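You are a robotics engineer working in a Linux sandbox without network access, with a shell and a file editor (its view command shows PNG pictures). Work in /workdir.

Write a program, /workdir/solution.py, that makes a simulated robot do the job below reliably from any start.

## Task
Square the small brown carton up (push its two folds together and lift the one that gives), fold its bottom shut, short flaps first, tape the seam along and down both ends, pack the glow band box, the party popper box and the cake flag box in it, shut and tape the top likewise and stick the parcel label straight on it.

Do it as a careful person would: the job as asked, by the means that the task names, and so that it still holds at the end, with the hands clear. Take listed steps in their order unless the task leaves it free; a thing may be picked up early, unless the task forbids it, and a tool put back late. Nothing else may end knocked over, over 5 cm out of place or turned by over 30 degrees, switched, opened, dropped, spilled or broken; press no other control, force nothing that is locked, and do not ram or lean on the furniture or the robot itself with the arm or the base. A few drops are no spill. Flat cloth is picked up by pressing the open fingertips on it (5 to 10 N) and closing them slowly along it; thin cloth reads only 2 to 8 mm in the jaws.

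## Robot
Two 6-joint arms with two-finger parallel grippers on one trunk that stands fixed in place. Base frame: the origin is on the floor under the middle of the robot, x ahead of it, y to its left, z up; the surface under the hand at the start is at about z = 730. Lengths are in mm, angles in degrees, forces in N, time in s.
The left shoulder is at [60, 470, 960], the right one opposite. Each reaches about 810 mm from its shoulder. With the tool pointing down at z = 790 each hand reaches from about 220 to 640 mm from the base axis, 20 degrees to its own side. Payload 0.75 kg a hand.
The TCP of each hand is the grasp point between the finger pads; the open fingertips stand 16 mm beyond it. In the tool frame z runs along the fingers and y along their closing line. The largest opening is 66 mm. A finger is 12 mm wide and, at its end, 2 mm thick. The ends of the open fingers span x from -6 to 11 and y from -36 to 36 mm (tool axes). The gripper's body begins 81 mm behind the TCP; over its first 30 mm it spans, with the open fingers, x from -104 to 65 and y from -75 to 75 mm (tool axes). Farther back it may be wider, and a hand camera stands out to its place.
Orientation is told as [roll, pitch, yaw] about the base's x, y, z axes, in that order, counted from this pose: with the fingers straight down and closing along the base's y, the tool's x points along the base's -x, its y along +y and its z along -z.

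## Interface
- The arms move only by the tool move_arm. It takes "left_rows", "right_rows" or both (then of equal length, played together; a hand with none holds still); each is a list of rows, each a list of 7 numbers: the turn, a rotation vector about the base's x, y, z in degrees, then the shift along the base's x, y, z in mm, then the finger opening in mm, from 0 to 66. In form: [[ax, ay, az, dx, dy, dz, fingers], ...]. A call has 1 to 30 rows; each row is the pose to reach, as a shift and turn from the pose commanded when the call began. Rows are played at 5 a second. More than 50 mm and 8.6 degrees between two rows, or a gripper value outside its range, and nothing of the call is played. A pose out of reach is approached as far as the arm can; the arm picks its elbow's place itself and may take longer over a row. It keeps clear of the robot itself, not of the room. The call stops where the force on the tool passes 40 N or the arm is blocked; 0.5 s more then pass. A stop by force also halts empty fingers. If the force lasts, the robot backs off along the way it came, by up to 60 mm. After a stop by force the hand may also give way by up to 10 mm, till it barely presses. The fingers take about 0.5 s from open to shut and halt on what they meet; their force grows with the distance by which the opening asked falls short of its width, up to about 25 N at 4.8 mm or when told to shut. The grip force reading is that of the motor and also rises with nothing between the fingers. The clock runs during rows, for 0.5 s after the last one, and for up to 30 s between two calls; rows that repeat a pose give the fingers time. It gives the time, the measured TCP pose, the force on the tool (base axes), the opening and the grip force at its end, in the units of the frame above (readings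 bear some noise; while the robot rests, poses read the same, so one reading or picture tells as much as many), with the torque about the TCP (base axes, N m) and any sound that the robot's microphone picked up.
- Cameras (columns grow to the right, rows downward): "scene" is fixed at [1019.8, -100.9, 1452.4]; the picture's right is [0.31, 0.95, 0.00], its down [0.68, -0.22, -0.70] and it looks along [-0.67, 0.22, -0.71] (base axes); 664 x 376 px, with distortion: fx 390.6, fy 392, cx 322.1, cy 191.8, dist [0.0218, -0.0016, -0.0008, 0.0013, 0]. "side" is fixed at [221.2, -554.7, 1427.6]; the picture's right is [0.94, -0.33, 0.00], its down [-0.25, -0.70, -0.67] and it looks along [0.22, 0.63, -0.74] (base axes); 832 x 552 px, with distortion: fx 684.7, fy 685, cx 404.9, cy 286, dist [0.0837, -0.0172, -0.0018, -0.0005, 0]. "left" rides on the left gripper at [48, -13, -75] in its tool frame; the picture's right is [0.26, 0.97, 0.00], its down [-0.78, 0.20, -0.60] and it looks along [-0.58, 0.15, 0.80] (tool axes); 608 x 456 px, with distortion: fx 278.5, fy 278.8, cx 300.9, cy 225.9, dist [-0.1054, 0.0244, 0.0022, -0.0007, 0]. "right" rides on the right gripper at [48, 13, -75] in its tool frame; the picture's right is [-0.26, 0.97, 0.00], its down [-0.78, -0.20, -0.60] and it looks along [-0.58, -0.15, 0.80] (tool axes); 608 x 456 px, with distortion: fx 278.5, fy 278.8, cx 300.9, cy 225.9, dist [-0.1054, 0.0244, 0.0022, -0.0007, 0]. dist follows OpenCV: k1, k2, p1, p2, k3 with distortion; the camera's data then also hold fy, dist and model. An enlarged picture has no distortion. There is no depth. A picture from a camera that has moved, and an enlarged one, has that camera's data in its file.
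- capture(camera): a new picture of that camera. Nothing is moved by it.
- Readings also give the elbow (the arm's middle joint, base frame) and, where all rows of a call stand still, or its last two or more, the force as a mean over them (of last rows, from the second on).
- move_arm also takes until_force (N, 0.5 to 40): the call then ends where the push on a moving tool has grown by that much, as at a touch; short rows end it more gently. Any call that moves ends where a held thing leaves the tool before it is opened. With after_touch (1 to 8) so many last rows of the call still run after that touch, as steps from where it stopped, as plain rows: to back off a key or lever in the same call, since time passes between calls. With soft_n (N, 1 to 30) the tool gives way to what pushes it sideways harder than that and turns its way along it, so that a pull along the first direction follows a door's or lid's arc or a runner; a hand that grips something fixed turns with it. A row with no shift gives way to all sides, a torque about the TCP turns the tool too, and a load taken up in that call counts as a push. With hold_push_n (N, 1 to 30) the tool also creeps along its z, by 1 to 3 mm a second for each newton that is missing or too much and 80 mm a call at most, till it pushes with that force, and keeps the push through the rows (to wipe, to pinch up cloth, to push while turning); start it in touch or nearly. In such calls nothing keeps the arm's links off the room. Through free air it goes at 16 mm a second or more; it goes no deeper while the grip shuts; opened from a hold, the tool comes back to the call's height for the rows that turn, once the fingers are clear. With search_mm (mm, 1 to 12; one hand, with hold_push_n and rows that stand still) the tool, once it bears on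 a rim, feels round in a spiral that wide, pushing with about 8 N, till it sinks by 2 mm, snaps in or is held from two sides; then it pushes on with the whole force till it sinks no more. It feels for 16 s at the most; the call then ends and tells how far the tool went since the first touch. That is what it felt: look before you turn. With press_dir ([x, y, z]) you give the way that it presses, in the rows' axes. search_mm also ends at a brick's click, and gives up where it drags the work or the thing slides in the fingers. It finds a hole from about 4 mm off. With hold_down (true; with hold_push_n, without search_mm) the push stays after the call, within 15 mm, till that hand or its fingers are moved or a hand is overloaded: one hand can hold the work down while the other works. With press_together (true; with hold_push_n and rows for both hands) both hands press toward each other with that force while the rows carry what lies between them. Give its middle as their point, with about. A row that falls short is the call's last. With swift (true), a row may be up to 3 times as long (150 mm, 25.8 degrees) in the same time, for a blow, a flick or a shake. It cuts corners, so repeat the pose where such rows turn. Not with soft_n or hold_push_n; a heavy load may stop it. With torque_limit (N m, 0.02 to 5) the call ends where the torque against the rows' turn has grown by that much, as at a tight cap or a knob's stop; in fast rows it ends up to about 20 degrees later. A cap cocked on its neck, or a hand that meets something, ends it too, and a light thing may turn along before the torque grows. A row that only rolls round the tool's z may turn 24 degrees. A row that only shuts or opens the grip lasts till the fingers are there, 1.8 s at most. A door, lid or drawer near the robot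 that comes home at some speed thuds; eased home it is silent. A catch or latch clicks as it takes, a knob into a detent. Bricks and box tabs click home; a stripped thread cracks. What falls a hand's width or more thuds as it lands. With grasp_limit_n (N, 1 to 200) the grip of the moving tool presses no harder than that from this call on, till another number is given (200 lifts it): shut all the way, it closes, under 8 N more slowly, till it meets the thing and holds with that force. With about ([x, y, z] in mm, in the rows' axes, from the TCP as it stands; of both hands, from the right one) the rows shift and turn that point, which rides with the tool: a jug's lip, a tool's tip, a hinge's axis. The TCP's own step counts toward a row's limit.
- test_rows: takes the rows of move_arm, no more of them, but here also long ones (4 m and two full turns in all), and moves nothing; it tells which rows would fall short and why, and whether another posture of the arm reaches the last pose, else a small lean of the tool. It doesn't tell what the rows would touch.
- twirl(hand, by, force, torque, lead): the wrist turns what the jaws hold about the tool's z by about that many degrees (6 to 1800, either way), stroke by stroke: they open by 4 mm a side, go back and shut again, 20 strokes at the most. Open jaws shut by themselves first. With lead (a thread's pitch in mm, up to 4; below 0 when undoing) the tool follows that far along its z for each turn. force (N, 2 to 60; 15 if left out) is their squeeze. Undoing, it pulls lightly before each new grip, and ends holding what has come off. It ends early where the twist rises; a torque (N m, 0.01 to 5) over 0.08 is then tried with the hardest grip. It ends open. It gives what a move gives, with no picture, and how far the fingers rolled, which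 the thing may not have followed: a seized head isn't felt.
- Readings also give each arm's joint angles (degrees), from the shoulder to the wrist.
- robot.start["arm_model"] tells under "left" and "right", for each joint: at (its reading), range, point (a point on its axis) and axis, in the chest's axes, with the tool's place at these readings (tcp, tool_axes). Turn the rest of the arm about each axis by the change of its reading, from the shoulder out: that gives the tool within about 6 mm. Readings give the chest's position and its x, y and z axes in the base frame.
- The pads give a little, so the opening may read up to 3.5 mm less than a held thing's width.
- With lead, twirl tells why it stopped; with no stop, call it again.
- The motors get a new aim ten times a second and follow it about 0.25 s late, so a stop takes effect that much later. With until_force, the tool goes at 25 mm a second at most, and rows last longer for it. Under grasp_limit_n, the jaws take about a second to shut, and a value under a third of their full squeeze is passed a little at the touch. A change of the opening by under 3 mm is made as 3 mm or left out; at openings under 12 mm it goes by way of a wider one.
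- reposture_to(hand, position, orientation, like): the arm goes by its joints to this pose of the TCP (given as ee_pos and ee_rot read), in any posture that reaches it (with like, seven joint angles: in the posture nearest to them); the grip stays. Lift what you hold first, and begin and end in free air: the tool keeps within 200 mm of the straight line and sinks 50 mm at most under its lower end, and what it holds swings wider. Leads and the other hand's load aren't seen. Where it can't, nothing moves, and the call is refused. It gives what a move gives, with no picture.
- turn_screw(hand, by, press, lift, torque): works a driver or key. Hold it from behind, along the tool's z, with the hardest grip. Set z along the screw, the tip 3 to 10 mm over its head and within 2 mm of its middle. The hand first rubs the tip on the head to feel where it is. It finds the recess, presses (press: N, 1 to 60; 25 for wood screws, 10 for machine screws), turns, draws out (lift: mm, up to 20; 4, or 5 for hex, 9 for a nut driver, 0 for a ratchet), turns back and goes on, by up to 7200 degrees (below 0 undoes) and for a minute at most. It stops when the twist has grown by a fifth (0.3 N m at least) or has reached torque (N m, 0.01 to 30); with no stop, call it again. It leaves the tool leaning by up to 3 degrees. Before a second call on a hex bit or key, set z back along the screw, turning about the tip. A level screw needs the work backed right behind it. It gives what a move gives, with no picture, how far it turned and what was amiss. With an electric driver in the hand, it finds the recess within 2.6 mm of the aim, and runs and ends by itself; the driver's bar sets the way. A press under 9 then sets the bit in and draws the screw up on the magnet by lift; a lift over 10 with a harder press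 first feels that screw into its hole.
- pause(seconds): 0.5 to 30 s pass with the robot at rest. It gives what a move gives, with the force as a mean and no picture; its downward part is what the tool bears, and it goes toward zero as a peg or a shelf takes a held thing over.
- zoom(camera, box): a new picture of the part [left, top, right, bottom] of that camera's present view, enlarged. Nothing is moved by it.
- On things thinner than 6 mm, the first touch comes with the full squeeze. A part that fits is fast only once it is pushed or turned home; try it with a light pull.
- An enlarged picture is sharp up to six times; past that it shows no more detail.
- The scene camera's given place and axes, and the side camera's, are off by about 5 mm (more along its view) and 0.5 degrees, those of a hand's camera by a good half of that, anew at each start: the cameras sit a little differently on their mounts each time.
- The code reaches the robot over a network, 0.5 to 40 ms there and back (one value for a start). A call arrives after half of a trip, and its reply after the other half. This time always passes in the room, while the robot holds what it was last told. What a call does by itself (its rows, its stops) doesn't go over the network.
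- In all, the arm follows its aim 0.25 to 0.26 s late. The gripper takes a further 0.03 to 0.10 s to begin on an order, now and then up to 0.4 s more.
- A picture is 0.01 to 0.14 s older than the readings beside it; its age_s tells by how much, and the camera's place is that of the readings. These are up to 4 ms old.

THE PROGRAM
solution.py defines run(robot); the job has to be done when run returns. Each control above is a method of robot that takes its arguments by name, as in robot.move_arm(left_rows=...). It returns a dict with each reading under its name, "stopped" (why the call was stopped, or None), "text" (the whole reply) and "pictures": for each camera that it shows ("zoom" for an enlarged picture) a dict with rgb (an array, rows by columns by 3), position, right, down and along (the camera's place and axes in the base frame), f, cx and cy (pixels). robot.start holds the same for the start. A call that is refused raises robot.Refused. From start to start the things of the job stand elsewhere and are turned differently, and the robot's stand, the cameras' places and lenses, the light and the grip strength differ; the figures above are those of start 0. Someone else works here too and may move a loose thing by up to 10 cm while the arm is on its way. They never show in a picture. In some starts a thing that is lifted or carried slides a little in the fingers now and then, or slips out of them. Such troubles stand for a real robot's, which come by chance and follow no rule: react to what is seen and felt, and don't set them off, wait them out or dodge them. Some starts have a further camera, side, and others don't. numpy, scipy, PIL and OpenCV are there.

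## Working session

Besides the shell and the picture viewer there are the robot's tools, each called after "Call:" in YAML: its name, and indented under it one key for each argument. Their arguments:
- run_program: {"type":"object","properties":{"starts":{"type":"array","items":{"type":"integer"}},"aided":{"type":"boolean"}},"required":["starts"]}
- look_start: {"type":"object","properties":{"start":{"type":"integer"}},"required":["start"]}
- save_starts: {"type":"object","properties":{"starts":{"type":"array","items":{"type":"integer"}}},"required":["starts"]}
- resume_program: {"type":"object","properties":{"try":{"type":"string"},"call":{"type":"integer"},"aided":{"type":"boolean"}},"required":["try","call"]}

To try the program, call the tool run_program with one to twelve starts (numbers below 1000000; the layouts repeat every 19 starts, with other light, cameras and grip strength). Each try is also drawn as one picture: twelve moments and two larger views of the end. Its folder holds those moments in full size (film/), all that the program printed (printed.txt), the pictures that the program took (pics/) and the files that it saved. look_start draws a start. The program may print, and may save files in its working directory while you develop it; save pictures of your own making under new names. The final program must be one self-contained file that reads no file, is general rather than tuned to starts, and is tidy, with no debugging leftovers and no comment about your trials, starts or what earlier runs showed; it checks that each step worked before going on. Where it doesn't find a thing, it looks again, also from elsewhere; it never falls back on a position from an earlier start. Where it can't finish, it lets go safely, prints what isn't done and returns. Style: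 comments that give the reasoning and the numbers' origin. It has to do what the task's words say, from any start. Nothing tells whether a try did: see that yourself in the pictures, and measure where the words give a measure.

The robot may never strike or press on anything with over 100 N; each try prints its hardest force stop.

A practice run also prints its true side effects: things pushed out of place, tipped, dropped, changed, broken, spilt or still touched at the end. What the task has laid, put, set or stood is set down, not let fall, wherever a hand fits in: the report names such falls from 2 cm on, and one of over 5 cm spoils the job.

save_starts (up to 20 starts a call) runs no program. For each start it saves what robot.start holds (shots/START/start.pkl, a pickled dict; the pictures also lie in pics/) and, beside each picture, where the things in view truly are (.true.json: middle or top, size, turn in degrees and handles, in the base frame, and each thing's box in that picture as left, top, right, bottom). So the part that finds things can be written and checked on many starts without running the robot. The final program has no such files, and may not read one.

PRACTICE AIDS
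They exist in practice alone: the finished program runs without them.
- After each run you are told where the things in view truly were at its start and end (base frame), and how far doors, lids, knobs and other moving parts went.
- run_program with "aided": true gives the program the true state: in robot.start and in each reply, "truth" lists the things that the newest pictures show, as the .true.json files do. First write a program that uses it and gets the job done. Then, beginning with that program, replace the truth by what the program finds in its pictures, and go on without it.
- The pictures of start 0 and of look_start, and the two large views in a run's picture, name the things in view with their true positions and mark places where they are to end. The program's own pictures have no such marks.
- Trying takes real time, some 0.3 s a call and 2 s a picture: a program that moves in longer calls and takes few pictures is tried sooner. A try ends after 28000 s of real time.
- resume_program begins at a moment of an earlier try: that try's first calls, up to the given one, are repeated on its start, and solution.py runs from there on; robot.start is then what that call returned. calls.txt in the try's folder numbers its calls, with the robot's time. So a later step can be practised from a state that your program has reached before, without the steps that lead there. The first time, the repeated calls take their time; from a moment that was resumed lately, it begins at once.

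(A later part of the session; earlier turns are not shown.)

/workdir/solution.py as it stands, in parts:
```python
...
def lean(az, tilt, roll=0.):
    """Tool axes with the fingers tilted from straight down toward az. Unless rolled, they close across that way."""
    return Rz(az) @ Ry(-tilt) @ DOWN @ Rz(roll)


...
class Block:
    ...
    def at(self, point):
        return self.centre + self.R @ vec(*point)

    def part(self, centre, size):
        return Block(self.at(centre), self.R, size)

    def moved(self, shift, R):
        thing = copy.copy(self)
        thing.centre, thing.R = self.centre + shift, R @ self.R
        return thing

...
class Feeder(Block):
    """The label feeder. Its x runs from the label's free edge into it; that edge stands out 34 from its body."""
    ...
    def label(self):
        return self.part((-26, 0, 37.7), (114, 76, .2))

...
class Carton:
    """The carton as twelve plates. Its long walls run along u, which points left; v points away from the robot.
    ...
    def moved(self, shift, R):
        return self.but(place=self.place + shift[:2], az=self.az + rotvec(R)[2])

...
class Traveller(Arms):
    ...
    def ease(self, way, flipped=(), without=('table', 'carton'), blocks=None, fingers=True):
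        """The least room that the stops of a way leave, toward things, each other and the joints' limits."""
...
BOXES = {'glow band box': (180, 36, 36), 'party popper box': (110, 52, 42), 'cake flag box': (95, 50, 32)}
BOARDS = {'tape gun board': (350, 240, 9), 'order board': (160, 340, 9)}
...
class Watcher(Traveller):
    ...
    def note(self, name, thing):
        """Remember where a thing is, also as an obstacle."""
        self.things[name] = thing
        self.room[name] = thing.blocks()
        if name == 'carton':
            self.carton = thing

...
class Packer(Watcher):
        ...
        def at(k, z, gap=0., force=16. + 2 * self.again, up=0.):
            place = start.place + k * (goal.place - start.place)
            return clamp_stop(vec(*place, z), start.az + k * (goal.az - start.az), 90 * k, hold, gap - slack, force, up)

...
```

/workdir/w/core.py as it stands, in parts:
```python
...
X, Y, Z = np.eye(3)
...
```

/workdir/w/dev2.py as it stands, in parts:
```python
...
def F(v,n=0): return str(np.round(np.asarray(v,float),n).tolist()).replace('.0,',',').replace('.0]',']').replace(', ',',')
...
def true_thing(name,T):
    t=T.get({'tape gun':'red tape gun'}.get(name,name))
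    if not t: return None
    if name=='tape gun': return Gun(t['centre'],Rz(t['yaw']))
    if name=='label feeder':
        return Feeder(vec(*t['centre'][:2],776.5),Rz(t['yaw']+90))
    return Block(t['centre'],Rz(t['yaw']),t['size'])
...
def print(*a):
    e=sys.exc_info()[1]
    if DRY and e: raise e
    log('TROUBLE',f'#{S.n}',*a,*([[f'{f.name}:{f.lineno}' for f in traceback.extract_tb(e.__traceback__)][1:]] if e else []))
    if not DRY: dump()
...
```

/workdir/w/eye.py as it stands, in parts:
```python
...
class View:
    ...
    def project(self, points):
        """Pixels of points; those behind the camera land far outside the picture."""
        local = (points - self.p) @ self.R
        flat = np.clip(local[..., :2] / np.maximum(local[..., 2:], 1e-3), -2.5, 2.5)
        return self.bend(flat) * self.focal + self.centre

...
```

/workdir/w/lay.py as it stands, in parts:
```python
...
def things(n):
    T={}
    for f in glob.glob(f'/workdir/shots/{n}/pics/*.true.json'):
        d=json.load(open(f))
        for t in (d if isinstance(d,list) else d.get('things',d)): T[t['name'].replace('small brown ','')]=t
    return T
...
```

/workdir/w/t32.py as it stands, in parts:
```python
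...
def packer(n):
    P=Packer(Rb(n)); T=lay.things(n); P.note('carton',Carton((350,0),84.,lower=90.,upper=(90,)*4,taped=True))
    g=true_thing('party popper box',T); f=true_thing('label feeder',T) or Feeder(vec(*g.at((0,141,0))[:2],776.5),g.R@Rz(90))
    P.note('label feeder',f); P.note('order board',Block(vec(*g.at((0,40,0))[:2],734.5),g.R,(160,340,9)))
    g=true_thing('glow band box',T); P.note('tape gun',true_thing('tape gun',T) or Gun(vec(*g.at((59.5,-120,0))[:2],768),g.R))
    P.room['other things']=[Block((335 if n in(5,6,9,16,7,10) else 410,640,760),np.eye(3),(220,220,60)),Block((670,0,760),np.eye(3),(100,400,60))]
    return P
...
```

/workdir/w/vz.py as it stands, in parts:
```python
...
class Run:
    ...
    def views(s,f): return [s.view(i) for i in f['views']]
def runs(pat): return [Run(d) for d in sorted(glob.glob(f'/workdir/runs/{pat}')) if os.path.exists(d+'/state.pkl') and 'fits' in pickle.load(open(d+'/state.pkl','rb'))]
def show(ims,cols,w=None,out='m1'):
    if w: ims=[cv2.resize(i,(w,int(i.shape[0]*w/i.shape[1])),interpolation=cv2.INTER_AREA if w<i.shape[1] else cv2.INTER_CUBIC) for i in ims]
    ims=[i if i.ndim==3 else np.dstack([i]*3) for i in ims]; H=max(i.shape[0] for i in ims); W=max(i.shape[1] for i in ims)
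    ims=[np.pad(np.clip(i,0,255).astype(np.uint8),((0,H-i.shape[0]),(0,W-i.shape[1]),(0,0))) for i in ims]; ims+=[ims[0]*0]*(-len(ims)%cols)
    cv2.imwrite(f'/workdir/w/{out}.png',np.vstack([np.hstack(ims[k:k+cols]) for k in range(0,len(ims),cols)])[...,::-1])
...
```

```bash
cd /workdir && sed -n 2040,2423p solution.py
```

```text
    def tape_half(self):
        """Tape the right half of the seam and that end wall, while the left hand holds the flaps down with 20 N."""
        if norm(self.carton.place - SPOT[:2]) > 40 or abs(self.carton.az - 84) > 10:
            self.let_go()
            self.see_carton()
            self.shove(SPOT, 84 - self.carton.az)
        carton = self.carton
        if not self.push['left'].any():
            self.arrive(hold_stop(carton, 65))
            self.move([hold_stop(carton, 12), hold_stop(carton, 0, 5), hold_stop(carton, 0, 20)], step=6)
            self.note('carton', carton.but(upper=(90, 90, 90, 90)))
        self.take_gun()
        for _ in range(3):
            if not self.aim_gun() or self.strip():
                break
        self.put_gun()
        self.go('left', self.goal('left')[0] + 3 * Z, push=0 * Z, step=6)
        self.shift('left', 70 * Z)
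        tape = tape_along(self.see_carton(), self.carton)
        # Places 7 to 11 lie on the right half of the top, and 12 and 13 on the end wall below it.
        if tape[8:12].all():
            self.note('carton', self.carton.but(upper=(90, 90, 90, 90), taped=True))
        if not tape[7:14].all():
            raise Trouble('the tape has not stuck all the way')

    def gun_at(self, along, up, slope, force=0 * Z, az=None, aside=0.):
        """The roller's axis so far along the seam and over the carton's upper face, bound for the right end."""
        carton = self.carton
        roller = carton.c + along * carton.u + aside * carton.v + (52.5 + up) * Z
        return gun_stop(self.held_gun, roller, (az or carton.az) + 180, slope, force)

    def aim_gun(self):
        """Bring the gun over the carton and see how it sits in the hand. False if it has swung off its stop."""
        h, ready = 'right', self.gun_at(-90, 50, 15)
        if self.aim[h][5] < 60:
            self.wind(solve(h, *ready[h][:2])[5])
        self.approach(ready)
        self.move([ready])
        seen = fit_held_gun([self.picture(k) for k in HANDS], self.pose(h))
        if seen and seen.hang > 42:
            self.held_gun = HeldGun.hanging(seen.hang, 0, *(seen.centre @ seen.R)[::2])
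        return seen and seen.hang > 42

    def strip(self):
        """Lay one strip and tear it off; True if tape was heard to unroll both on the top and on the wall.

        It begins 15 beyond the middle, so that the halves overlap. The roller touches at up = 12; it is sent deeper,
        because the gun gives between the pads."""
        h, at, u = 'right', self.gun_at, self.carton.u
        square = min(self.carton.az + self.carton.shear - 90, 95)
        self.move([at(15, 40, 15)], step=25)
        self.settle(h)
        self.heard = []
        self.move([at(15, 12, 15), at(15, -10, 15, -7 * Z)], step=4)
        self.move([at(-104, -10, 15, -7 * Z)], step=6)
        on_top = self.heard.count('rip') > 2 and 'snap' not in self.heard
        self.move([at(-112, 2, 15, -6 * Z), at(-138.5, 5, 12)], step=4, twist=3)
        # The roller's axis when it touches the end wall: half the carton's length and its own radius.
        wall = -125.5
        # Tape that doesn't catch on the wall is tried again a little to either side.
        for aside in (-3, -17, 11):
            self.move([at(wall - 13, -11, 5, 0 * u, square, aside)], step=4, twist=3)
            self.heard = []
            for _ in range(4):
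                # Feel for the wall. The left hand leans against the roller's push, so that the carton stays.
                self.move([{**at(wall, -11, 5, 9 * u, square, aside), 'left': (None, None, None, -20 * Z - 4 * u)}],
                          step=3)
                p, R = self.pose(h)
                off = (p + R @ self.held_gun.at(Gun.ROLLER) - self.carton.c) @ u - wall
                wall += min(off, 4)
                if abs(off) < 1.5:
                    break
            self.move([at(wall, -56, 5, 9 * u, square, aside)], step=4)
            on_wall = self.heard.count('rip') > 1
            self.move([{**at(wall - 10, -56, 5, 0 * u, square, aside), 'left': (None, None, None, -20 * Z)}], step=8)
            if on_wall or not on_top:
                break
        # Drawn away from the wall, the tape is cut by the gun.
        self.move([at(wall - 110, -20, 10, az=min(self.carton.az, 84))], step=8)
        self.shift(h, 40 * u + 90 * Z)
        return on_top and on_wall

    # ------------------------------------------------------------ packing

    def spread(self):
        """Bend the long top flaps outward; the carton has stood on them, and the hands need the whole mouth."""
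        carton = self.carton

        def at(out, z):
            return {h: (*tip(carton.c + s * out * carton.v + z * Z, lean(carton.az + 90 + 90 * s, 30), (2, 0, 16)), 0)
                    for h, s in SIDE.items()}

        self.arrive(at(58, 155))
        self.move([at(60, 100)], step=15)
        self.move([at(75, 100), at(100, 98), at(100, 98), at(100, 98)], step=6)
        self.move([at(60, 100), at(60, 155)], step=15)
        self.see_carton(upper=(0, -8, 0, -8))
        if max(self.carton.upper[1::2]) > 10:
            raise Trouble('a long flap leans into the carton')

    def off_the_stand(self, h, p, R):
        """The tool, leant away from the robot as far as it takes to reach a place next to its stand. The robot
        keeps 12 mm off the stand by its own readings. A light box tips by that much as the jaws close."""
        axis = np.cross(R[:, 1], Z)
        for away in range(0, 21, 4):
            leant = turn(away * np.sign(axis[1]) * axis) @ R
            q = solve(h, p, leant)
            if q is None:
                break
            true_and_read = np.vstack([arm_balls(h, posture, 66) for posture in (q, q - self.offset[h])])
            if gaps(true_and_read, self.room['stand']) > 17 + 4 * self.again:
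                break
        return leant

    def sink(self, h, p):
        """Lower the tool to a place in short stages. False if it stays 4.5 too high: a finger has landed on
        something."""
        most = max(self.error(h)[2], 0) + 4.5 + 2 * self.again
        for left in (12, 6, 0):
            self.go(h, p + left * Z, step=8)
            if self.error(h)[2] > most:
                return False
        return True

    def drawing_out(self, name, h, by):
        """The room and the way for sliding a box by one end, in jaws that lean so far as to pass under the label."""
        box, opening = self.things[name], BOXES[name][1] + 10

        def way(end, tilt, roll):
            p, R = box.at((end * (box.half[0] - 5), 0, box.half[2] - 11)), lean(box.yaw + 90 + 90 * end, tilt, roll)
            stops = [{h: (p + gone - back * R[:, 2], R, opening)} for gone, back in
                     ((0, 70), (0, 25), (0, 0), (by, 0), (by, 25), (by, 70))]
            return min(self.ease(stops, without=(name, *BOARDS)), 8), stops

        options = itertools.starmap(way, itertools.product((1, -1), (50, 35, 65, 20), (0, 180)))
        return max(options, key=lambda option: option[0])

    def draw_out(self, name, h, stops):
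        """Slide a box along such a way, with its end lifted by 2 so that it doesn't drag the loose board along."""
        self.approach(stops[0])
        self.move(stops[1:2], step=12)
        self.settle(h)
        self.move(stops[2:3], step=8)
        self.move([{h: (None, None, 0)}] * 2, grasp_limit_n=12)
        self.move([{h: (stop[h][0] + 2 * Z,)} for stop in stops[2:4]] + [{h: stops[3][h][:1]}], step=8)
        self.move(stops[3:4] * 3 + stops[4:], step=12)

    def pick_box(self, name, h, pitch, ahead, roll):
        """Take a box across its width, first drawing it clear if it lies under the label or against a neighbour. roll
        is the last joint's angle in the carton. Returns the place of the box's middle in the tool's axes."""
        length, width, height = BOXES[name]
        opening, others = min(66, width + 20), self.blocks('table', name, *BOARDS)
        boards = [self.things[board] for board in BOARDS if board in self.things]
        hull = np.array(lattice(np.linspace(-1, 1, 13) * (length / 2 - 6), (6 - width / 2, width / 2 - 6),
                                (-6, 3, 12), 6), float)

        def facing(box):
            """Of the two ways round, the one from which the wrist turns least on its way to the carton."""
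            options = [(solve(h, box.centre + 20 * Z, lean(az, pitch)), az) for az in (box.yaw, box.yaw + 180)]
            return min(options, key=lambda o: 999 if comfort(h, o[0]) < 0 else abs(o[0][5] - roll))[1]

        def grasp(box):
            p = box.centre + (height / 2 - 1) * Z - ahead * heading(facing(box))
            return p, self.off_the_stand(h, p, lean(facing(box), pitch))

        def room(by):
            """The room for grasp and lift once the box has been shifted by so much, less a price for the shift."""
            there = box.moved(by, np.eye(3))
            if by.any() and any(within(b, box.centre) and not within(b, there.centre, -12) for b in boards):
                return -99
            p, R = grasp(there)
            shifts = [by / 2] + [by + up * Z for up in range(0, 61, 20)]
            swept = [moved(hull, box.centre + shift, box.R) for shift in shifts]
            return min(self.ease([{h: (p + up * Z, R, opening)} for up in (0, 15, 30, 45)], blocks=others),
                       gaps(np.array(swept), others).min() + 3, 7) - norm(by) / 20

        def put_back():
            self.approach({h: (p + 60 * Z, R, 0)})
            self.move([{h: (p,)}] + [{h: (None, None, 66)}] * 3 + [{h: (p + 60 * Z,)}], step=8)
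            self.load[h] = None
            self.note(name, box)

        self.put_back[h] = put_back
        for _ in range(4):
            box = self.see(name, h, facing(self.things[name]) + 180)
            if room(0 * Z) < 1:
                by = max((box.R @ vec(x, y, 0) for x in range(-60, 61, 20) for y in range(-72, 73, 12)), key=room)
                free, stops = self.drawing_out(name, h, by)
                if by.any() and free > room(0 * Z):
                    self.draw_out(name, h, stops)
                    self.note(name, box.moved(by, np.eye(3)))
                    continue
            p, R = grasp(box)
            self.approach({h: (p + 50 * Z, R, 66)})
            self.go(h, p + 30 * Z, g=opening)
            self.settle(h)
            if not self.still_there(name, h) or not self.sink(h, p):
                self.go(h, p + 70 * Z)
                continue
            # Half the full squeeze holds so light a box and leaves it whole.
            self.go(h, g=0, grasp_limit_n=12)
            self.go(h)
            if abs(self.width(h) - width) < 6:
                level = lean(facing(box), pitch)
                middle = (box.centre - p) @ level
                spine = np.array(lattice(np.linspace(-1, 1, 7) * (length / 2 - 20), [0], [0], 27), float)
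                self.load[h], self.room[name] = moved(spine, middle, level.T @ box.R), []
                with contextlib.suppress(Dropped):
                    self.move([{h: (p + up * Z,)} for up in (12, 170)], step=20)
                    if self.width(h) > width - 8:
                        return middle
                self.load[h] = None
                self.note(name, box)
            self.move([{h: (None, None, 66)}] * 3)
            self.shift(h, 60 * Z)
        raise Trouble(f'the {name} can not be picked up')

    def pack(self, name):
        """Set a box down on the carton's floor, which is two layers of card thick, and see that it lies there."""
        h, along, across, tilt, pitch, ahead = self.PACKING[name]
        (length, width, height), carton = BOXES[name], self.carton
        inside = turn(-tilt * carton.u) @ lean(carton.az + 90 + 90 * SIDE[h], pitch)
        # After a trouble, the box may be in the carton already, and its neighbours may have been pushed.
        if not self.room[name] and lies_inside(name, self.see_carton(steep=True), self.carton):
            return
        for other in (*ONE_WAY, *BOXES) * bool(self.again):
            if other != name and self.room[other] and norm(self.things[other].centre - self.things[name].centre) < 200:
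                with contextlib.suppress(Trouble):
                    self.see(other, h, 90 * SIDE[h])
        middle = self.pick_box(name, h, pitch, ahead, solve(h, carton.c + along * carton.u + 100 * Z, inside)[5])
        floor = TABLE + 9 + width / 2 * abs(sin(tilt)) + height / 2 * cos(tilt)
        # Through the mouth it keeps 15 off the short flaps, and only below them goes to its place.
        clear = np.clip(along, length / 2 - 95, 95 - length / 2)

        def at(shift, up, opening=0):
            place = vec(*carton.place, floor + up) + shift * carton.u + across * carton.v
            return {h: (*tip(place, inside, middle), opening)}

        self.arrive(at(clear, 185))
        self.move([at(clear, 55)], step=15)
        self.move([at(along, 50), at(along, 0)], step=8)
        self.move([at(along, 0, width + 8)] * 3)
        self.load[h] = None
        self.move([at(along, 25, width + 8), at(clear, 35, width + 8), at(clear, 185, width + 8)],
                  step=12, grasp_limit_n=200)
        if not lies_inside(name, self.see_carton(steep=True), self.carton):
            raise Trouble(f'the {name} is not in the carton')

    # ------------------------------------------------------------ label

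    def label_places(self, carton):
        """The free edge's place and the label's direction for a label lengthwise on either long flap, as the
        instruction card shows it. 32 beside the seam, its 76 of width leave a rim of 8."""
        for side in (1, -1):
            for az in (carton.az + 180, carton.az):
                for shift in (0, 15):
                    yield carton.c + 52.5 * Z + side * 32 * carton.v - (57 + shift) * heading(az), az

    def laying_room(self, carton, edge, az, grasp, flipped):
        """The least room for the left hand laying the label there, and the right hand pressing it on."""
        way = [label_stop(edge, az, grasp, along, up, 0, 18) for along, up in (self.LAY[0], self.LAY[-1])]
        way.append(label_stop(edge, az, grasp, 14, 8, 10, 18, back=35))
        if any(q is None or q[4] < 14 for q in (solve('left', *stop['left'][:2]) for stop in way)):
            return -99
        dabs = [{**way[1], **dab_stop(edge + reach * heading(az), 0)} for reach in (62, 97)]
        dabs += [dab_stop(edge + reach * heading(az), 50) for reach in (17, 97)]
        return min(self.ease(way + dabs, flipped, ('carton',)),
                   self.ease(way, flipped, blocks=carton.blocks(), fingers=False) + 10)

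    def laying(self, carton, grasp, flipped):
        """The room, the free edge's place and the label's direction for the best way to lay it."""
        options = [(min(15, self.laying_room(carton, *place, grasp, flipped)), *place)
                   for place in self.label_places(carton)]
        return max(options, key=lambda option: option[0])

    def label_plan(self, label):
        """A grasp, the wrist's bend and a place for the carton with which the hand can both peel the label and lay it
        straight, as it can't be taken anew. The squarer the grasp and the less the carton has to turn, the better."""
        edge, plans = label.at((-57, 0, 0)), []
        cartons = [self.carton] + [self.carton.but(place=place, az=az) for place in ((365, -15), (380, 10), (410, -20))
                                   for az in (47, 60, 75, 90, 110)]
        skews = [side * skew for skew in (15, 30, 45, 52, 60, 70) for side in (1, -1)]
        for skew, roll, flipped in itertools.product([0] + skews, (90, -90), (['left'], [])):
            grasp = skew, roll
            way = [label_stop(edge, label.yaw, grasp, *stop) for stop in ((-20, 60), (-20, 6), *self.PEEL)]
            room = min(self.ease(way, flipped, ('label feeder',)), 15)
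            if room > 3 and min(solve('left', *stop['left'][:2])[4] for stop in way) > 14:
                for carton in cartons:
                    cost = abs(skew) / 15 + (carton is not self.carton) * (3 + abs(carton.az - self.carton.az) / 30)
                    plans.append((min(room, self.laying(carton, grasp, flipped)[0]) - cost, grasp, flipped, carton))
                if max(plan[0] for plan in plans) > 8:
                    break
        if not plans:
            raise Trouble('the label is out of reach')
        return max(plans, key=lambda plan: plan[0])[1:]

    def take_label(self):
        """Pinch the label's free edge by its faces and peel it off the feeder."""
        h = 'left'
        label = self.see('label feeder', h, 90).label()
        for tries_left in (2, 1, 0):
            grasp, flipped, carton = self.label_plan(label)
            if carton is self.carton or not tries_left:
                break
            self.shove(carton.place, carton.az - self.carton.az)

        def at(*how):
            return label_stop(label.at((-57, 0, 0)), label.yaw, grasp, *how)

        def put_back():
            self.approach(at(*self.PEEL[-1], 0), flipped)
            self.load[h] = None
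            self.move([at(*stop, 0) for stop in self.PEEL[::-1]] + [at(*self.PEEL[0])] * 3
                      + [at(-20, 6), at(-20, 60)], step=6)

        self.arrive(at(-20, 60), flipped, 'label feeder')
        self.move([at(-20, 6), at(-10, 6)], step=10)
        self.settle(h)
        self.move([at(*self.PEEL[0])], step=6)
        self.move([at(*self.PEEL[0], 0)] * 4)
        self.move([at(*stop, 0) for stop in self.PEEL], step=6)
        if fit_label([self.picture(h)], label, 5):
            raise Trouble('the label has stayed on the feeder')
        # The label droops from the pinch, and its glue must touch nothing on the way.
        p, R = self.goal(h)
        droop = [p + (reach + 10) * heading(label.yaw) - reach * .65 * Z + side * heading(label.yaw + 90)
                 for reach in (30, 60, 90) for side in (-20, 20)]
        self.load[h] = np.c_[(np.array(droop) - p) @ R, np.full(6, 22)]
        self.pinch, self.put_back[h] = (grasp, flipped), put_back

    def see_label(self):
        _, edge, az = self.laying(self.carton, *self.pinch)
        return fit_label(self.see_carton(steep=True), Block(edge + 57 * heading(az), Rz(az), (114, 76, .2)), 24)

    def stick_label(self):
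        """Lay the label and press it on with 8 N. The right hand presses its far end and middle before the left one
        lets go, so that it stays on the carton and not on the fingers. A label that lies there already is only
        pressed."""
        h = 'left'
        laid = self.load[h] is None and self.see_label()
        if self.load[h] is None and not laid:
            self.take_label()
        grasp, flipped = self.pinch
        edge, az = (laid.at((-57, 0, 0)), laid.yaw) if laid else self.laying(self.carton, grasp, flipped)[1:]

        def at(along, up, opening=0, back=0.):
            return label_stop(edge, az, grasp, along, up, opening, 18, back)

        def over(reach, up, force=0.):
            return dab_stop(edge + reach * heading(az), up, force)

        def dab(reach):
            self.move([over(reach, 12), over(reach, 0, 3), over(reach, 0, 8), over(reach, 12)], step=6)

        if not laid:
            self.arrive(at(*self.LAY[0]), flipped)
            self.move([at(*self.LAY[1])], step=10)
            self.settle(h)
            self.load[h] = None
            self.move([at(*stop) for stop in self.LAY[2:]], step=4)
        self.approach(over(97, 50))
        dab(97)
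        dab(62)
        if not laid:
            self.move([at(14, 8, 10)] * 3 + [at(14, 8, 10, 35)], step=4)
            self.move([at(14, 50, 10, 90)], step=15)
        dab(17)
        self.move([over(17, 50)])
        laid = self.see_label()
        if not laid or abs(wrap(laid.yaw - self.carton.az, 180)) > 6:
            raise Trouble('the label does not lie straight on the carton')


def run(robot):
    """Do the job; where a step can't be done, let go and say what is left."""
    packer = Packer(robot)
    steps = packer.steps()
    for k, (name, step) in enumerate(steps):
        if not packer.attempt(name, step):
                packer.let_go()
            print('Not done: ' + ', '.join(name for name, _ in steps[k:]))
            return
    print('The parcel is packed, taped and labelled.')
```

```bash
cd /workdir && sed -n 395,640p solution.py; cat w/t44.py; cat w/hook1.py; cat w/t43.py
```

```text
# ---------------------------------------------------------------- shapes

class Block:
    """A box: its middle, axes and size."""

    def __init__(self, centre, R, size):
        self.centre, self.R, self.half = vec(*centre), R, vec(*size) / 2

    @property
    def yaw(self):
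        return atan2(self.R[1, 0], self.R[0, 0])

    def at(self, point):
        return self.centre + self.R @ vec(*point)

    def part(self, centre, size):
        return Block(self.at(centre), self.R, size)

    def moved(self, shift, R):
        thing = copy.copy(self)
        thing.centre, thing.R = self.centre + shift, R @ self.R
        return thing

    def blocks(self):
        return [self]


class Feeder(Block):
    """The label feeder. Its x runs from the label's free edge into it; that edge stands out 34 from its body."""

    def __init__(self, centre, R):
        super().__init__(centre, R, (118, 120, 75))

    def label(self):
        return self.part((-26, 0, 37.7), (114, 76, .2))

    def blocks(self):
        """Its body, the label, and the plate over whose edge the label stands out."""
        return [self.part((5.2, 0, -.5), (107.5, 120, 74)), self.label(), self.part((-54, 0, 33), (10, 120, 9))]


class Gun(Block):
    """The tape gun; its x runs from the handle to the nose and its z along the roll's axis."""

    # The middles of the tape roll and of the pressing roller (radius 12), and the centre of gravity.
    ROLL, ROLLER, WEIGHT = (38, 8.5, 0), (141.5, -50.5, 0), (35, -5, 0)

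    def __init__(self, centre, R):
        super().__init__(centre, R, (307, 125, 58))

    def blocks(self):
        """Head and handle."""
        return [self.part((69, 0, 0), (170, 125, 58)), self.part((-88, -17, 0), (132, 22, 32))]

    def balls(self):
        """Handle, roller, roll, and the parts that guide and cut the tape."""
        parts = lattice(range(-140, -20, 20), [-17], [0], 15) + lattice([141.5], [-50.5], (-17, 0, 17), 13)
        parts += [(38 + 36 * cos(a), 8.5 + 36 * sin(a), z, 18) for a in range(0, 360, 30) for z in (-10, 10)]
        parts += lattice([131], [-28], (-17, 0, 17), 10) + [(110, -40, -20, 12), (80, -35, -20, 12)]
        return moved(np.array(parts, float), self.centre, self.R)


class HeldGun(Gun):
    """The gun between the pads. Its weight swings it about the closing line till its tail meets the gripper."""

    # The angle by which it has swung then.
    STOP = 48.5

    @classmethod
    def hanging(cls, angle, pry=0., along=63., across=8.):
        """The gun in the tool's axes: swung by an angle, pried against the pads, and slid between them."""
        R = Ry(-angle) @ Rx(180) @ Rz(pry)
        return cls(R @ vec(along, 16.5, across), R)

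    @property
    def hang(self):
        return atan2(self.R[2, 0], self.R[0, 0])


class Carton:
    """The carton as twelve plates. Its long walls run along u, which points left; v points away from the robot.

    shear is the angle between its walls (2 when flat). upper holds the angles of the left, far, right and near flap of
    the end that is up (or that faces the robot while it lies), and lower is that of the other end's flaps; 90 is shut.
    c is its middle: 52 over the table when it stands shut, 126 when it stands on open flaps."""

    def __init__(self, place, az, lying=False, shear=90., upper=(0, 0, 0, 0), lower=0., taped=False):
        self.place, self.az, self.lying = vec(*place[:2]), az, lying
        self.shear, self.upper, self.lower, self.taped = shear, vec(*upper), lower, taped
        self.u, self.v = heading(az), heading(az - 90)
        self.c = vec(*self.place, TABLE + (3.5 + 75 * sin(shear) if lying else 52 if lower else 126))

    def but(self, **changes):
        names = 'place', 'az', 'lying', 'shear', 'upper', 'lower', 'taped'
        return Carton(**{**{name: getattr(self, name) for name in names}, **changes})

    @property
    def centre(self):
        return self.c

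    def moved(self, shift, R):
        return self.but(place=self.place + shift[:2], az=self.az + rotvec(R)[2])

    def blocks(self):
        """Each wall and its two flaps. Inside it measures 220 x 150 x 101, the card is 3.5 thick and the flaps are 76
        long. The short flaps hinge 46.2 from the middle and the long ones, which lie over them, 50.3."""
        R, x, y = Rz(self.az - 90) @ Ry(-90 * self.lying), 75 * sin(self.shear), 75 * cos(self.shear)
        corners = np.array([(-x, 110 + y, 0), (x, 110 - y, 0), (x, -110 - y, 0), (-x, y - 110, 0)]) @ R.T
        up, plates = R[:, 2], []
        for k, (a, b) in enumerate(zip(corners, np.roll(corners, -1, 0))):
            along, length, hinge = unit(b - a), norm(b - a), (46.2, 50.3)[k % 2]
            out = np.cross(up, along)
            middle = self.c + (a + b) / 2 + 1.75 * out
            plates.append(Block(middle, np.column_stack([along, out, up]), (length, 3.5, 101)))
            for end, angle in ((up, self.upper[k]), (-up, self.lower)):
                reach = cos(angle) * end - sin(angle) * out
                axes = np.column_stack([along, np.cross(reach, along), reach])
                plates.append(Block(middle + hinge * end + 38 * reach, axes, (length - 4, 3.5, 76)))
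        return plates


def lattice(xs, ys, zs, radius):
    """Balls (x, y, z, radius) on a grid."""
    return [(x, y, z, radius) for x in xs for y in ys for z in zs]


# The gripper's body as balls in the tool's axes: rail, both cameras with their brackets, wrist.
BODY = np.array(lattice((-13, 13), np.linspace(-61, 61, 7), [-84], 16) + lattice((-66, -88), (-7, 7), (-101, -119), 16)
                + lattice([60], (-10, 10), [-95], 12) + [(38, 0, -95, 14), (-40, 0, -115, 14)]
                + lattice([0], [0], (-120, -150, -180, -200), 36), float)
# A finger, which widens and thickens from its tip to its root; y counts from its pad.
FINGER = np.array([ball for z, wide, thick in ((12, 3, 3), (0, 6, 4), (-15, 9, 6), (-32, 12, 9), (-52, 16, 10))
                   for ball in lattice((1 - wide, 1 + wide), [thick], [z], thick)], float)


def moved(balls, p, R):
    return np.c_[p + balls[:, :3] @ R.T, balls[:, 3]]


def arm_balls(h, q, opening=None, load=None):
    """An arm as balls (x, y, z, radius); without an opening the fingers are left out."""
    elbow, wrist, p, R = links(h, q)
    hand = [BODY] + [(FINGER + vec(0, opening / 2, 0, 0)) * vec(1, s, 1, 1) for s in (-1, 1) if opening is not None]
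    hand = np.vstack(hand if load is None else hand + [load])
    return np.vstack([moved(hand, p, R), np.c_[np.linspace(elbow, wrist, 9), np.full(9, 38)]])


def gaps(balls, blocks):
    """For each block its distance from the nearest ball."""
    balls = balls.reshape(-1, 4)
    beyond = np.array([np.abs((balls[:, :3] - b.centre) @ b.R) - b.half for b in blocks])
    return (np.linalg.norm(np.maximum(beyond, 0), axis=2) + np.minimum(beyond.max(2), 0) - balls[:, 3]).min(1)


def apart(a, b):
    """The distance between two sets of balls."""
    return float((cdist(a[:, :3], b[:, :3]) - a[:, 3:] - b[:, 3]).min())


def comfort(h, q):
    """The room left in the joints, in mm or thereabouts: 5 degrees off the limits and 8 off a straight wrist. With the
    wrist over 585 from the shoulder, the elbow's friction alone reads as 40 N and stops the arm."""
    if q is None:
        return -200.
    return min(3 * (margin(q) - 5), 585 - norm(links(h, q)[1] - shoulder(h)), 2 * (abs(q[4]) - 8))


class Traveller(Arms):
    """Arms that find their way between the things of the room."""

    # A high posture on the arm's own side, where the wrist can bend over.
    HUB = vec(20, 0, 115, 0, 30, 0)

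    def __init__(self, robot):
        super().__init__(robot)
        # Besides table and stand, the arms keep out of the middle of the bench's far side, where the instruction card
        # has its place and the job needs no room.
        self.room = {'table': [Block((500, 0, TABLE - 50), np.eye(3), (1000, 2000, 100))],
                     'stand': [Block((28, 0, 800), np.eye(3), (300, 1240, 66))],
                     'back of the bench': [Block((800, 0, 860), np.eye(3), (300, 600, 280))]}

    def blocks(self, *without):
        return [block for name, blocks in self.room.items() if name not in without for block in blocks]

    def balls(self, h, q):
        return arm_balls(h, q, self.grip[h] if self.load[h] is not None else 66, self.load[h])

    def ease(self, way, flipped=(), without=('table', 'carton'), blocks=None, fingers=True):
        """The least room that the stops of a way leave, toward things, each other and the joints' limits."""
        least, blocks = 99., self.blocks(*without) if blocks is None else blocks
        for stop in way:
            bodies = []
            for h, (p, R, opening, *_) in stop.items():
                q = solve(h, p, R, h in flipped)
                least = min(least, comfort(h, q))
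                if q is not None:
                    bodies.append(arm_balls(h, q, opening if fingers else None))
            if bodies:
                least = min(least, gaps(np.vstack(bodies), blocks).min(), apart(*bodies) if len(bodies) > 1 else 99)
        return least

    def route(self, h, goal, other, pace):
        """Joint postures from here to the goal that keep 20 mm off all things, or as far off as the ends do."""
        start, blocks = self.aim[h], self.blocks()
        ends = [self.balls(h, q) for q in (start, goal)]
        wanted = np.minimum(gaps(np.array(ends), blocks), 20) - 1.5
        wanted_other = min(20, *(apart(end, other) for end in ends)) - 1.5

        def raised(q, by):
            p, R = forward(h, q)
            return inverse(h, p + by, R, q)

        def detours():
            """The straight way, ways over the top, and at last ways at random."""
            yield []
            hub = np.r_[self.HUB[:3], (start[3:] + goal[3:]) / 2]
            for by in (50 * Z, 110 * Z, 110 * Z - 60 * SIGN[h] * Y, 180 * Z - 60 * SIGN[h] * Y):
                first, last = raised(start, by), raised(goal, by)
                yield from ([first], [last], [first, last], [first, hub, last])
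            chance = np.random.default_rng(0)
            for _ in range(150):
                yield [q + chance.normal(0, 1, 6) * vec(12, 12, 15, 15, 8, 20)
                       for q in (start, (start + goal) / 2, goal)]

        for stations in detours():
            if all(margin(q) > 5 and q[4] * goal[4] > 0 and comfort(h, q) > 0 for q in stations):
                path = [start]
                for q in stations + [goal]:
                    path += list(np.linspace(path[-1], q, int(np.abs(q - path[-1]).max() / pace) + 2)[1:])
                fine = np.array([self.balls(h, (a + b) / 2) for a, b in zip(path, path[1:])]
                                + [self.balls(h, q) for q in path])
                if (gaps(fine, blocks) > wanted).all() and apart(fine.reshape(-1, 4), other) > wanted_other:
        return None

    def travel(self, goals, openings=None):
        """Bring one arm or both to joint postures. A wrist that has to bend over does so at the hub, clear of all
        things."""
        bent = [h for h in goals if goals[h][4] * self.aim[h][4] < 0]
        if bent:
            hubs = {h: np.r_[self.HUB[:3], goals[h][3], 30 * np.sign(self.aim[h][4]), goals[h][5]] for h in bent}
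            self.travel(hubs)
            for h in bent:
                self.jump(h, hubs[h] * vec(1, 1, 1, 1, -1, 1))
        # Friction alone can read as a force and stop a free move; it is then planned anew from there.
        for tries_left in (2, 1, 0):
exec(open('w/t32.py').read().split("if __name__")[0])
name='party popper box'; h='left'
for n in (0,3,10,11,15):
    P=packer(n); T=lay.things(n); P.note('carton',Carton((360,0),85.,lower=90.,upper=(0,-8,0,-8)))
    for k in BOXES: P.note(k,true_thing(k,T))
    home=P.things[name]; by=40*home.R[:,1]*np.sign((P.things['label feeder'].centre-home.centre)@home.R[:,1]); box=home.moved(by,np.eye(3)); P.note(name,box)
    print('layout',n,F(box.centre))
    for end in(1,-1):
      o=[]
      for tilt,roll in itertools.product((35,50,65),(0,180)):
        p,R=box.at((end*50,0,10)),lean(box.yaw+90+90*end,tilt,roll); worst=(99,'')
        for k,(gone,back) in enumerate(((0,70),(0,25),(0,0),(-by,0),(-by,25),(-by,70))):
            q=solve(h,p+gone-back*R[:,2],R)
            if q is None: worst=(-99,'far'); break
            b=arm_balls(h,q,62); worst=min(worst,(round(comfort(h,q)),f'cmf{k}'),*[(round(g),nm[:3]+str(i)*(nm[0]=='l')+f'@{k}') for nm,bl in P.room.items() if nm not in(name,*BOARDS) and bl for i,g in enumerate(gaps(b,bl))])
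        o.append(f'{tilt}/{roll}:{worst[0]} {worst[1]}')
      print('   y%+d'%np.sign((end*box.R[:,0])[1]),' | '.join(o))
def _awkward(self,name,other):
    h,along,across,tilt,pitch,ahead=self.PACKING[name]; rng=np.random.default_rng(int(abs(self.robot.start['left_ee_pos'][0])*10))
    self.note('carton',Carton((360,0),85.,lower=90.,upper=(0,-8,0,-8))); c=self.carton
    box=self.see(name,h,90*SIDE[h]); side=np.sign((self.things[other].centre-box.centre)@box.R[:,1])
    by=box.R@vec(rng.uniform(-12,12),side*(rng.uniform(30,46) if h=='left' else rng.uniform(15,28)),0)
    free,stops=self.drawing_out(name,h,by); log('   awkward',F(by@box.R),'room',round(free))
    if free>-2: self.draw_out(name,h,stops); self.note(name,box.moved(by,np.eye(3)))
    self.pick_box(name,h,pitch,ahead,solve(h,c.c+along*c.u+100*Z,turn(-tilt*c.u)@lean(c.az+90+90*SIDE[h],pitch))[5]); log('   picked',self.width(h)); self.put_back[h]()
_do=Packer.draw_out
def _draw(self,name,h,stops):
    log('   draw',F((stops[3][h][0]-stops[2][h][0])@self.things[name].R),'tilt',round(np.degrees(np.arccos(-stops[0][h][1][2,2]))),'room',round(self.ease(stops,without=(name,*BOARDS)))); _do(self,name,h,stops)
Packer.draw_out=_draw
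Packer.steps=lambda self:[('look',self.calibrate),('popper',lambda:_awkward(self,'party popper box','label feeder')),('glow',lambda:_awkward(self,'glow band box','tape gun'))]
Packer.see_carton=lambda self,*a,**k:[]
"""final pictures of plain runs"""
exec(open('/workdir/w/vz.py').read())
import json
def pic(p):
    j=json.load(open(p[:-4]+'.json')); j=j.get('camera',j) if isinstance(j.get('camera'),dict) else j
    j['rgb']=cv2.imread(p)[...,::-1].copy(); return j
ims=[]
for d in sorted(sum((glob.glob(f'/workdir/runs/{a}') for a in sys.argv[1:]),[])):
    ps=sorted(glob.glob(d+'/pics/*.png'),key=lambda p:int(os.path.basename(p).split('_')[0]))[-2:]
    for p in ps:
        im=cv2.imread(p)[...,::-1].copy(); x0=305+(-8 if 'left' in p else 8)
        im=cv2.resize(im[30:250,x0-115:x0+115],None,fx=1.7,fy=1.7,interpolation=cv2.INTER_CUBIC)
        cv2.putText(im,os.path.basename(d)[4:]+' '+p.split('_')[-1][0],(4,18),0,.6,(255,255,0),2); ims.append(im)
show(ims,4)
```

```bash
cd /workdir && cat > w/t45.py <<'EOF'
exec(open('w/t32.py').read().split("if __name__")[0])
import time
name='party popper box'; h='left'
def variant(P,box,by,tilts,inset,below,backs):
    best=None
    for end,tilt,roll in itertools.product((1,-1),tilts,(0,180)):
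        p,R=box.at((end*(box.half[0]-inset),0,box.half[2]-below)),lean(box.yaw+90+90*end,tilt,roll)
        stops=[{h:(p+gone-back*R[:,2],R,BOXES[name][1]+10)} for gone,back in ((0,backs),(0,25),(0,0),(by,0),(by,25),(by,backs))]
        r=min(P.ease(stops,without=(name,*BOARDS)),8)
        if best is None or r>best[0]: best=(r,tilt)
    return '%3d/%d'%best
for wide in (120,100):
  Feeder.blocks=lambda self:[self.part((5.2, 0, -.5), (107.5, 120, 74)), self.label(), self.part((-54, 0, 33), (10, wide, 9))]
  print('plate',wide)
  for n in range(19):
    P=packer(n); T=lay.things(n); P.note('carton',Carton((360,0),85.,lower=90.,upper=(0,-8,0,-8)))
    for k in BOXES: P.note(k,true_thing(k,T))
    home=P.things[name]; by=40*home.R[:,1]*np.sign((P.things['label feeder'].centre-home.centre)@home.R[:,1]); box=home.moved(by,np.eye(3)); P.note(name,box)
    print(n,variant(P,box,-by,(50,35,65,20),5,11,70),variant(P,box,-by,(50,42,57,35,65,20),5,11,70),variant(P,box,-by,(50,42,57,35,65,20),5,11,50),variant(P,box,-by,(50,46,42,54,58,35,65,20),3,11,50))
EOF
time python3 w/t45.py; sed -n 1,30p w/t32.py; grep -n "other things" solution.py
```

```text
plate 120
0  -5/50  -3/42  -3/42   0/46
1   0/50   0/50   0/50   0/46
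2  -1/50  -1/50  -2/42   0/46
3   0/50   0/50   0/50   0/50
4  -5/35  -3/42  -3/42   0/46
5   1/50   1/50   1/50   3/50
6   0/50   4/57   0/50   4/54
7   0/50   0/50   0/50   2/50
8   0/50   0/50   0/50   2/50
9  -3/50  -3/42  -3/42   0/46
10   1/50   1/50   1/50   2/50
11   1/50   5/57   1/50   5/54
12  -5/50  -3/42  -3/42   0/46
13   0/50   0/50   0/50   0/46
14  -5/35  -2/42  -2/42   1/46
15  -5/50  -3/42  -3/42   0/46
16   1/50   5/57   1/50   5/54
17  -5/35  -3/42  -3/42   0/46
18   1/50   1/50   1/50   0/46
plate 100
0   1/35   3/42   3/42   5/46
1   0/35   3/42   3/42   4/42
2   1/35   4/42   4/42   6/46
3   1/35   3/42   3/42   4/46
4   1/35   3/42   3/42   5/46
5   5/50   5/50   5/50   6/46
6   5/50   7/57   5/50   6/50
7   5/50   5/50   5/50   5/46
8   5/50   5/50   5/50   5/46
9   1/35   3/42   3/42   4/46
10   5/50   5/50   5/50   6/50
11   6/50   7/57   6/50   7/50
12   1/35   3/42   3/42   4/42
13   1/35   3/42   3/42   5/46
14   2/35   4/42   4/42   6/46
15   1/35   3/42   3/42   4/42
16   5/50   7/57   5/50   6/50
17   1/35   3/42   3/42   4/42
18   3/50   4/42   4/42   5/46
exec(open('w/vz.py').read()); sys.path.insert(0,'/workdir/w'); import lay
class Rb:
    def __init__(s,n): s.start=pickle.load(open(f'/workdir/shots/{n}/start.pkl','rb'))
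def packer(n):
    P=Packer(Rb(n)); T=lay.things(n); P.note('carton',Carton((350,0),84.,lower=90.,upper=(90,)*4,taped=True))
    g=true_thing('party popper box',T); f=true_thing('label feeder',T) or Feeder(vec(*g.at((0,141,0))[:2],776.5),g.R@Rz(90))
    P.note('label feeder',f); P.note('order board',Block(vec(*g.at((0,40,0))[:2],734.5),g.R,(160,340,9)))
    g=true_thing('glow band box',T); P.note('tape gun',true_thing('tape gun',T) or Gun(vec(*g.at((59.5,-120,0))[:2],768),g.R))
    P.room['other things']=[Block((335 if n in(5,6,9,16,7,10) else 410,640,760),np.eye(3),(220,220,60)),Block((670,0,760),np.eye(3),(100,400,60))]
    return P
if __name__=='__main__':
  for n in (9,16):
    P=packer(n); label=P.things['label feeder'].label(); edge=label.at((-57,0,0)); print(n,F(edge),label.yaw)
    for skew,roll,fl in itertools.product((30,45,52,60,70,-30,-45,-60,-70),(90,-90),(['left'],[])):
        way=[label_stop(edge,label.yaw,(skew,roll),*s) for s in((-20,60),(-20,6),*P.PEEL)]; room=min(P.ease(way,fl,('label feeder',)),15)
        if room>0 and min(solve('left',*s['left'][:2])[4] for s in way)>14:
            o=sorted([(round(P.laying(c,(skew,roll),fl)[0]),x,y,az) for x in(350,380,410) for y in(-20,10,40) for az in(45,60,75,90,110,130) for c in[P.carton.but(place=(x,y),az=az)]],reverse=True)
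            print('  ',skew,roll,fl,round(room),o[:7])
1361:        self.room['other things'] = strangers(views, things)
real	0m8.643s
user	0m8.471s
sys	0m0.164s
```

```bash
cd /workdir && ls runs | tail -16; d=$(ls -d runs/099_* | head -1); ls $d $d/pics | head -150 | tr '\n' ' '; cat w/vz.py | head -60; cat w/ortho.py | head -40
```

```text
097_start47
098_start36
099_start42
099_start43
099_start44
099_start45
099_start46
099_start48
099_start49
099_start50
100_start19
100_start22
100_start24
100_start29
100_start30
100_start34
runs/099_start42: calls.txt film film.png pics printed.txt solution.py  runs/099_start42/pics: 000_left.json 000_left.png 000_right.json 000_right.png 000_scene.json 000_scene.png 000_side.json 000_side.png 005_left.json 005_left.png 006_right.json 006_right.png 008_left.json 008_left.png 009_right.json 009_right.png 012_left.json 012_left.png 013_right.json 013_right.png 015_left.json 015_left.png 016_right.json 016_right.png 019_left.json 019_left.png 020_right.json 020_right.png 024_left.json 024_left.png 025_right.json 025_right.png 027_left.json 027_left.png 028_right.json 028_right.png 031_left.json 031_left.png 032_right.json 032_right.png 034_left.json 034_left.png 035_right.json 035_right.png 038_left.json 038_left.png 039_right.json 039_right.png 041_left.json 041_left.png 042_right.json 042_right.png 044_left.json 044_left.png 045_right.json 045_right.png 048_left.json 048_left.png 049_right.json 049_right.png 057_left.json 057_left.png 058_right.json 058_right.png 061_left.json 061_left.png 062_right.json 062_right.png 069_left.json 069_left.png 070_right.json 070_right.png 073_left.json 073_left.png 074_right.json 074_right.png 081_left.json 081_left.png 082_right.json 082_right.png 084_left.json 084_left.png 085_right.json 085_right.png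 113_left.json 113_left.png 114_right.json 114_right.png 120_left.json 120_left.png 121_right.json 121_right.png 138_left.json 138_left.png 139_right.json 139_right.png 142_left.json 142_left.png 143_right.json 143_right.png 152_left.json 152_left.png 153_right.json 153_right.png 155_left.json 155_left.png 156_right.json 156_right.png 168_right.json 168_right.png 171_right.json 171_right.png 188_right.json 188_right.png 191_right.json 191_right.png 194_right.json 194_right.png 196_right.json 196_right.png 212_left.json 212_left.png 213_right.json 213_right.png 241_right.json 241_right.png 247_left.json 247_left.png 248_right.json 248_right.png 250_left.json 250_left.png 251_right.json 251_right.png 258_left.json 258_left.png 259_right.json 259_right.png 262_left.json 262_left.png 263_right.json """offline vision tools"""
import pickle,glob,time,sys,os
for f in('core','room','eye','find','job'):
    if os.path.exists(f'/workdir/w/{f}.py'): exec(compile(open(f'/workdir/w/{f}.py').read(),f+'.py','exec'))
_s=open('/workdir/w/dev2.py').read(); exec(_s[_s.index('def F('):_s.index('class Spy')]); exec(_s[_s.index('def live('):_s.index('REAL=')])
np.set_printoptions(precision=2,suppress=True,linewidth=170)
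class Run:
    def __init__(s,d):
        s.d=d if os.path.exists(d) else glob.glob(f'/workdir/runs/{d}')[0]; D=pickle.load(open(s.d+'/state.pkl','rb')); s.D=D; s.name=os.path.basename(s.d)
        s.fits=live(D['fits']); s.shots={x['index']:x for x in live(D['shots'])}
        s.pics=[p for p in sorted(glob.glob(s.d+'/pics/*.png'),key=lambda p:int(os.path.basename(p).split('_')[0])) ][-len(s.shots):]
    def view(s,i):
        v=object.__new__(View); v.__dict__.update(s.shots[i]); v.free=cv2.imdecode(v.free,0); v.rgb=cv2.imread(s.pics[i-1])[...,::-1].copy()
        assert v.name in s.pics[i-1]
        if v.state["step"]==0 and i<=26 and 1 in s.D["states"]:
            E=s.D['states'][1][2]['offset']; o=OTHER[v.name]; q=v.readings[o]+E[o]
            v.hide(arm_balls(o,q,66)); v.hide(np.c_[np.linspace(shoulder(o),links(o,q)[0],9),np.full(9,45)])
        return v
    def views(s,f): return [s.view(i) for i in f['views']]
def runs(pat): return [Run(d) for d in sorted(glob.glob(f'/workdir/runs/{pat}')) if os.path.exists(d+'/state.pkl') and 'fits' in pickle.load(open(d+'/state.pkl','rb'))]
def show(ims,cols,w=None,out='m1'):
    if w: ims=[cv2.resize(i,(w,int(i.shape[0]*w/i.shape[1])),interpolation=cv2.INTER_AREA if w<i.shape[1] else cv2.INTER_CUBIC) for i in ims]
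    ims=[i if i.ndim==3 else np.dstack([i]*3) for i in ims]; H=max(i.shape[0] for i in ims); W=max(i.shape[1] for i in ims)
    ims=[np.pad(np.clip(i,0,255).astype(np.uint8),((0,H-i.shape[0]),(0,W-i.shape[1]),(0,0))) for i in ims]; ims+=[ims[0]*0]*(-len(ims)%cols)
    cv2.imwrite(f'/workdir/w/{out}.png',np.vstack([np.hstack(ims[k:k+cols]) for k in range(0,len(ims),cols)])[...,::-1])
def draw(v,thing,col=(0,255,0),im=None,k=2):
    im=cv2.resize(v.rgb,None,fx=k,fy=k,interpolation=cv2.INTER_CUBIC) if im is None else im
    if thing is not None:
        for p in v.project(in_sight(v,*outline(thing))[:,0]): cv2.circle(im,np.int32(np.round((p+.5)*k-.5)),1,col,-1)
    return im
def crop(im,v,c,r,k=2):
    x,y=np.int32(v.project(c)*k); x=np.clip(x,0,im.shape[1]); y=np.clip(y,0,im.shape[0]); return np.pad(im,((r,r),(r,r),(0,0)))[y:y+2*r,x:x+2*r]
Carton.taped=False
exec(open('w/base.py').read())
def ortho(cam,img,O,ax,ay,xr,yr,s=3):
    X,Y=np.meshgrid(np.arange(xr[0],xr[1],1/s),np.arange(yr[1],yr[0],-1/s))
    uv=project(cam,np.array(O)+X.reshape(-1,1)*ax+Y.reshape(-1,1)*ay).astype(np.float32)
    o=cv2.remap(img,uv[:,0].reshape(X.shape),uv[:,1].reshape(X.shape),cv2.INTER_CUBIC)
    for x in range(int(np.ceil(xr[0]/20))*20,xr[1],20):
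        c=int((x-xr[0])*s); o[:,c]=o[:,c]//2+100; cv2.putText(o,str(x),(c+2,12),0,.4,(255,255,0))
    for y in range(int(np.ceil(yr[0]/20))*20,yr[1],20):
        c=min(int((yr[1]-y)*s),len(o)-1); o[c]=o[c]//2+100; cv2.putText(o,str(y),(2,c-2),0,.4,(255,255,0))
    return o
```

```bash
cd /workdir && cat > w/t46.py <<'EOF'
exec(open('w/vz.py').read())
ims=[]
for r in runs('098_*')+runs('097_*'):
    fs=[f for f in r.fits if f.get('name')=='label feeder' or 'feeder' in str(f.get('fn',''))]
    if not ims: print(r.fits[0].keys())
    for i,s in r.shots.items():
        pass
    print(r.name,len(r.fits),set(str({k:v for k,v in f.items() if isinstance(v,str)}) for f in r.fits))
    break
EOF
python3 w/t46.py
```

```text
dict_keys(['kind', 'name', 'views', 'guess', 'true', 'step', 'call', 'pose'])
098_start36 7 {"{'kind': 'stays', 'name': 'carton'}", "{'kind': 'fit_thing', 'name': 'party popper box'}", "{'kind': 'stays', 'name': 'party popper box'}", "{'kind': 'fit_carton', 'name': ''}"}
```

```bash
cd /workdir && cat > w/t46.py <<'EOF'
exec(open('w/vz.py').read())
ims=[]
for r in runs('097_*'):
    fs=[f for f in r.fits if f['name']=='label feeder' and f['kind']=='fit_thing' and f['step']>3 and f['true'] is not None]
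    if not fs: continue
    f=fs[0]; T=f['true']
    for v in r.views(f)[:1]:
        s=4; X,Yy=np.meshgrid(np.arange(-100,80,1/s),np.arange(-80,80,1/s))
        pts=T.centre+np.stack([X,Yy,0*X+37.5],-1).reshape(-1,3)@T.R.T
        uv=v.project(pts).astype(np.float32)
        o=cv2.remap(v.rgb,uv[:,0].reshape(X.shape),uv[:,1].reshape(X.shape),cv2.INTER_CUBIC)
        for y in (-60,-50,-38,38,50,60): o[int((y+80)*s),::6]=(255,255,0)
        for x in (-59,-49,-83,59): o[::6,int((x+100)*s)]=(255,255,0)
        ims.append(o); print(r.name,v.name,F((v.p-T.centre)@T.R) if hasattr(v,'p') else '')
    if len(ims)==4: break
show(ims,2)
EOF
python3 w/t46.py
```

```text
Traceback (most recent call last):
  File "/workdir/w/t46.py", line 4, in <module>
    fs=[f for f in r.fits if f['name']=='label feeder' and f['kind']=='fit_thing' and f['step']>3 and f['true'] is not None]
                             ~^^^^^^^^
KeyError: 'name'
```

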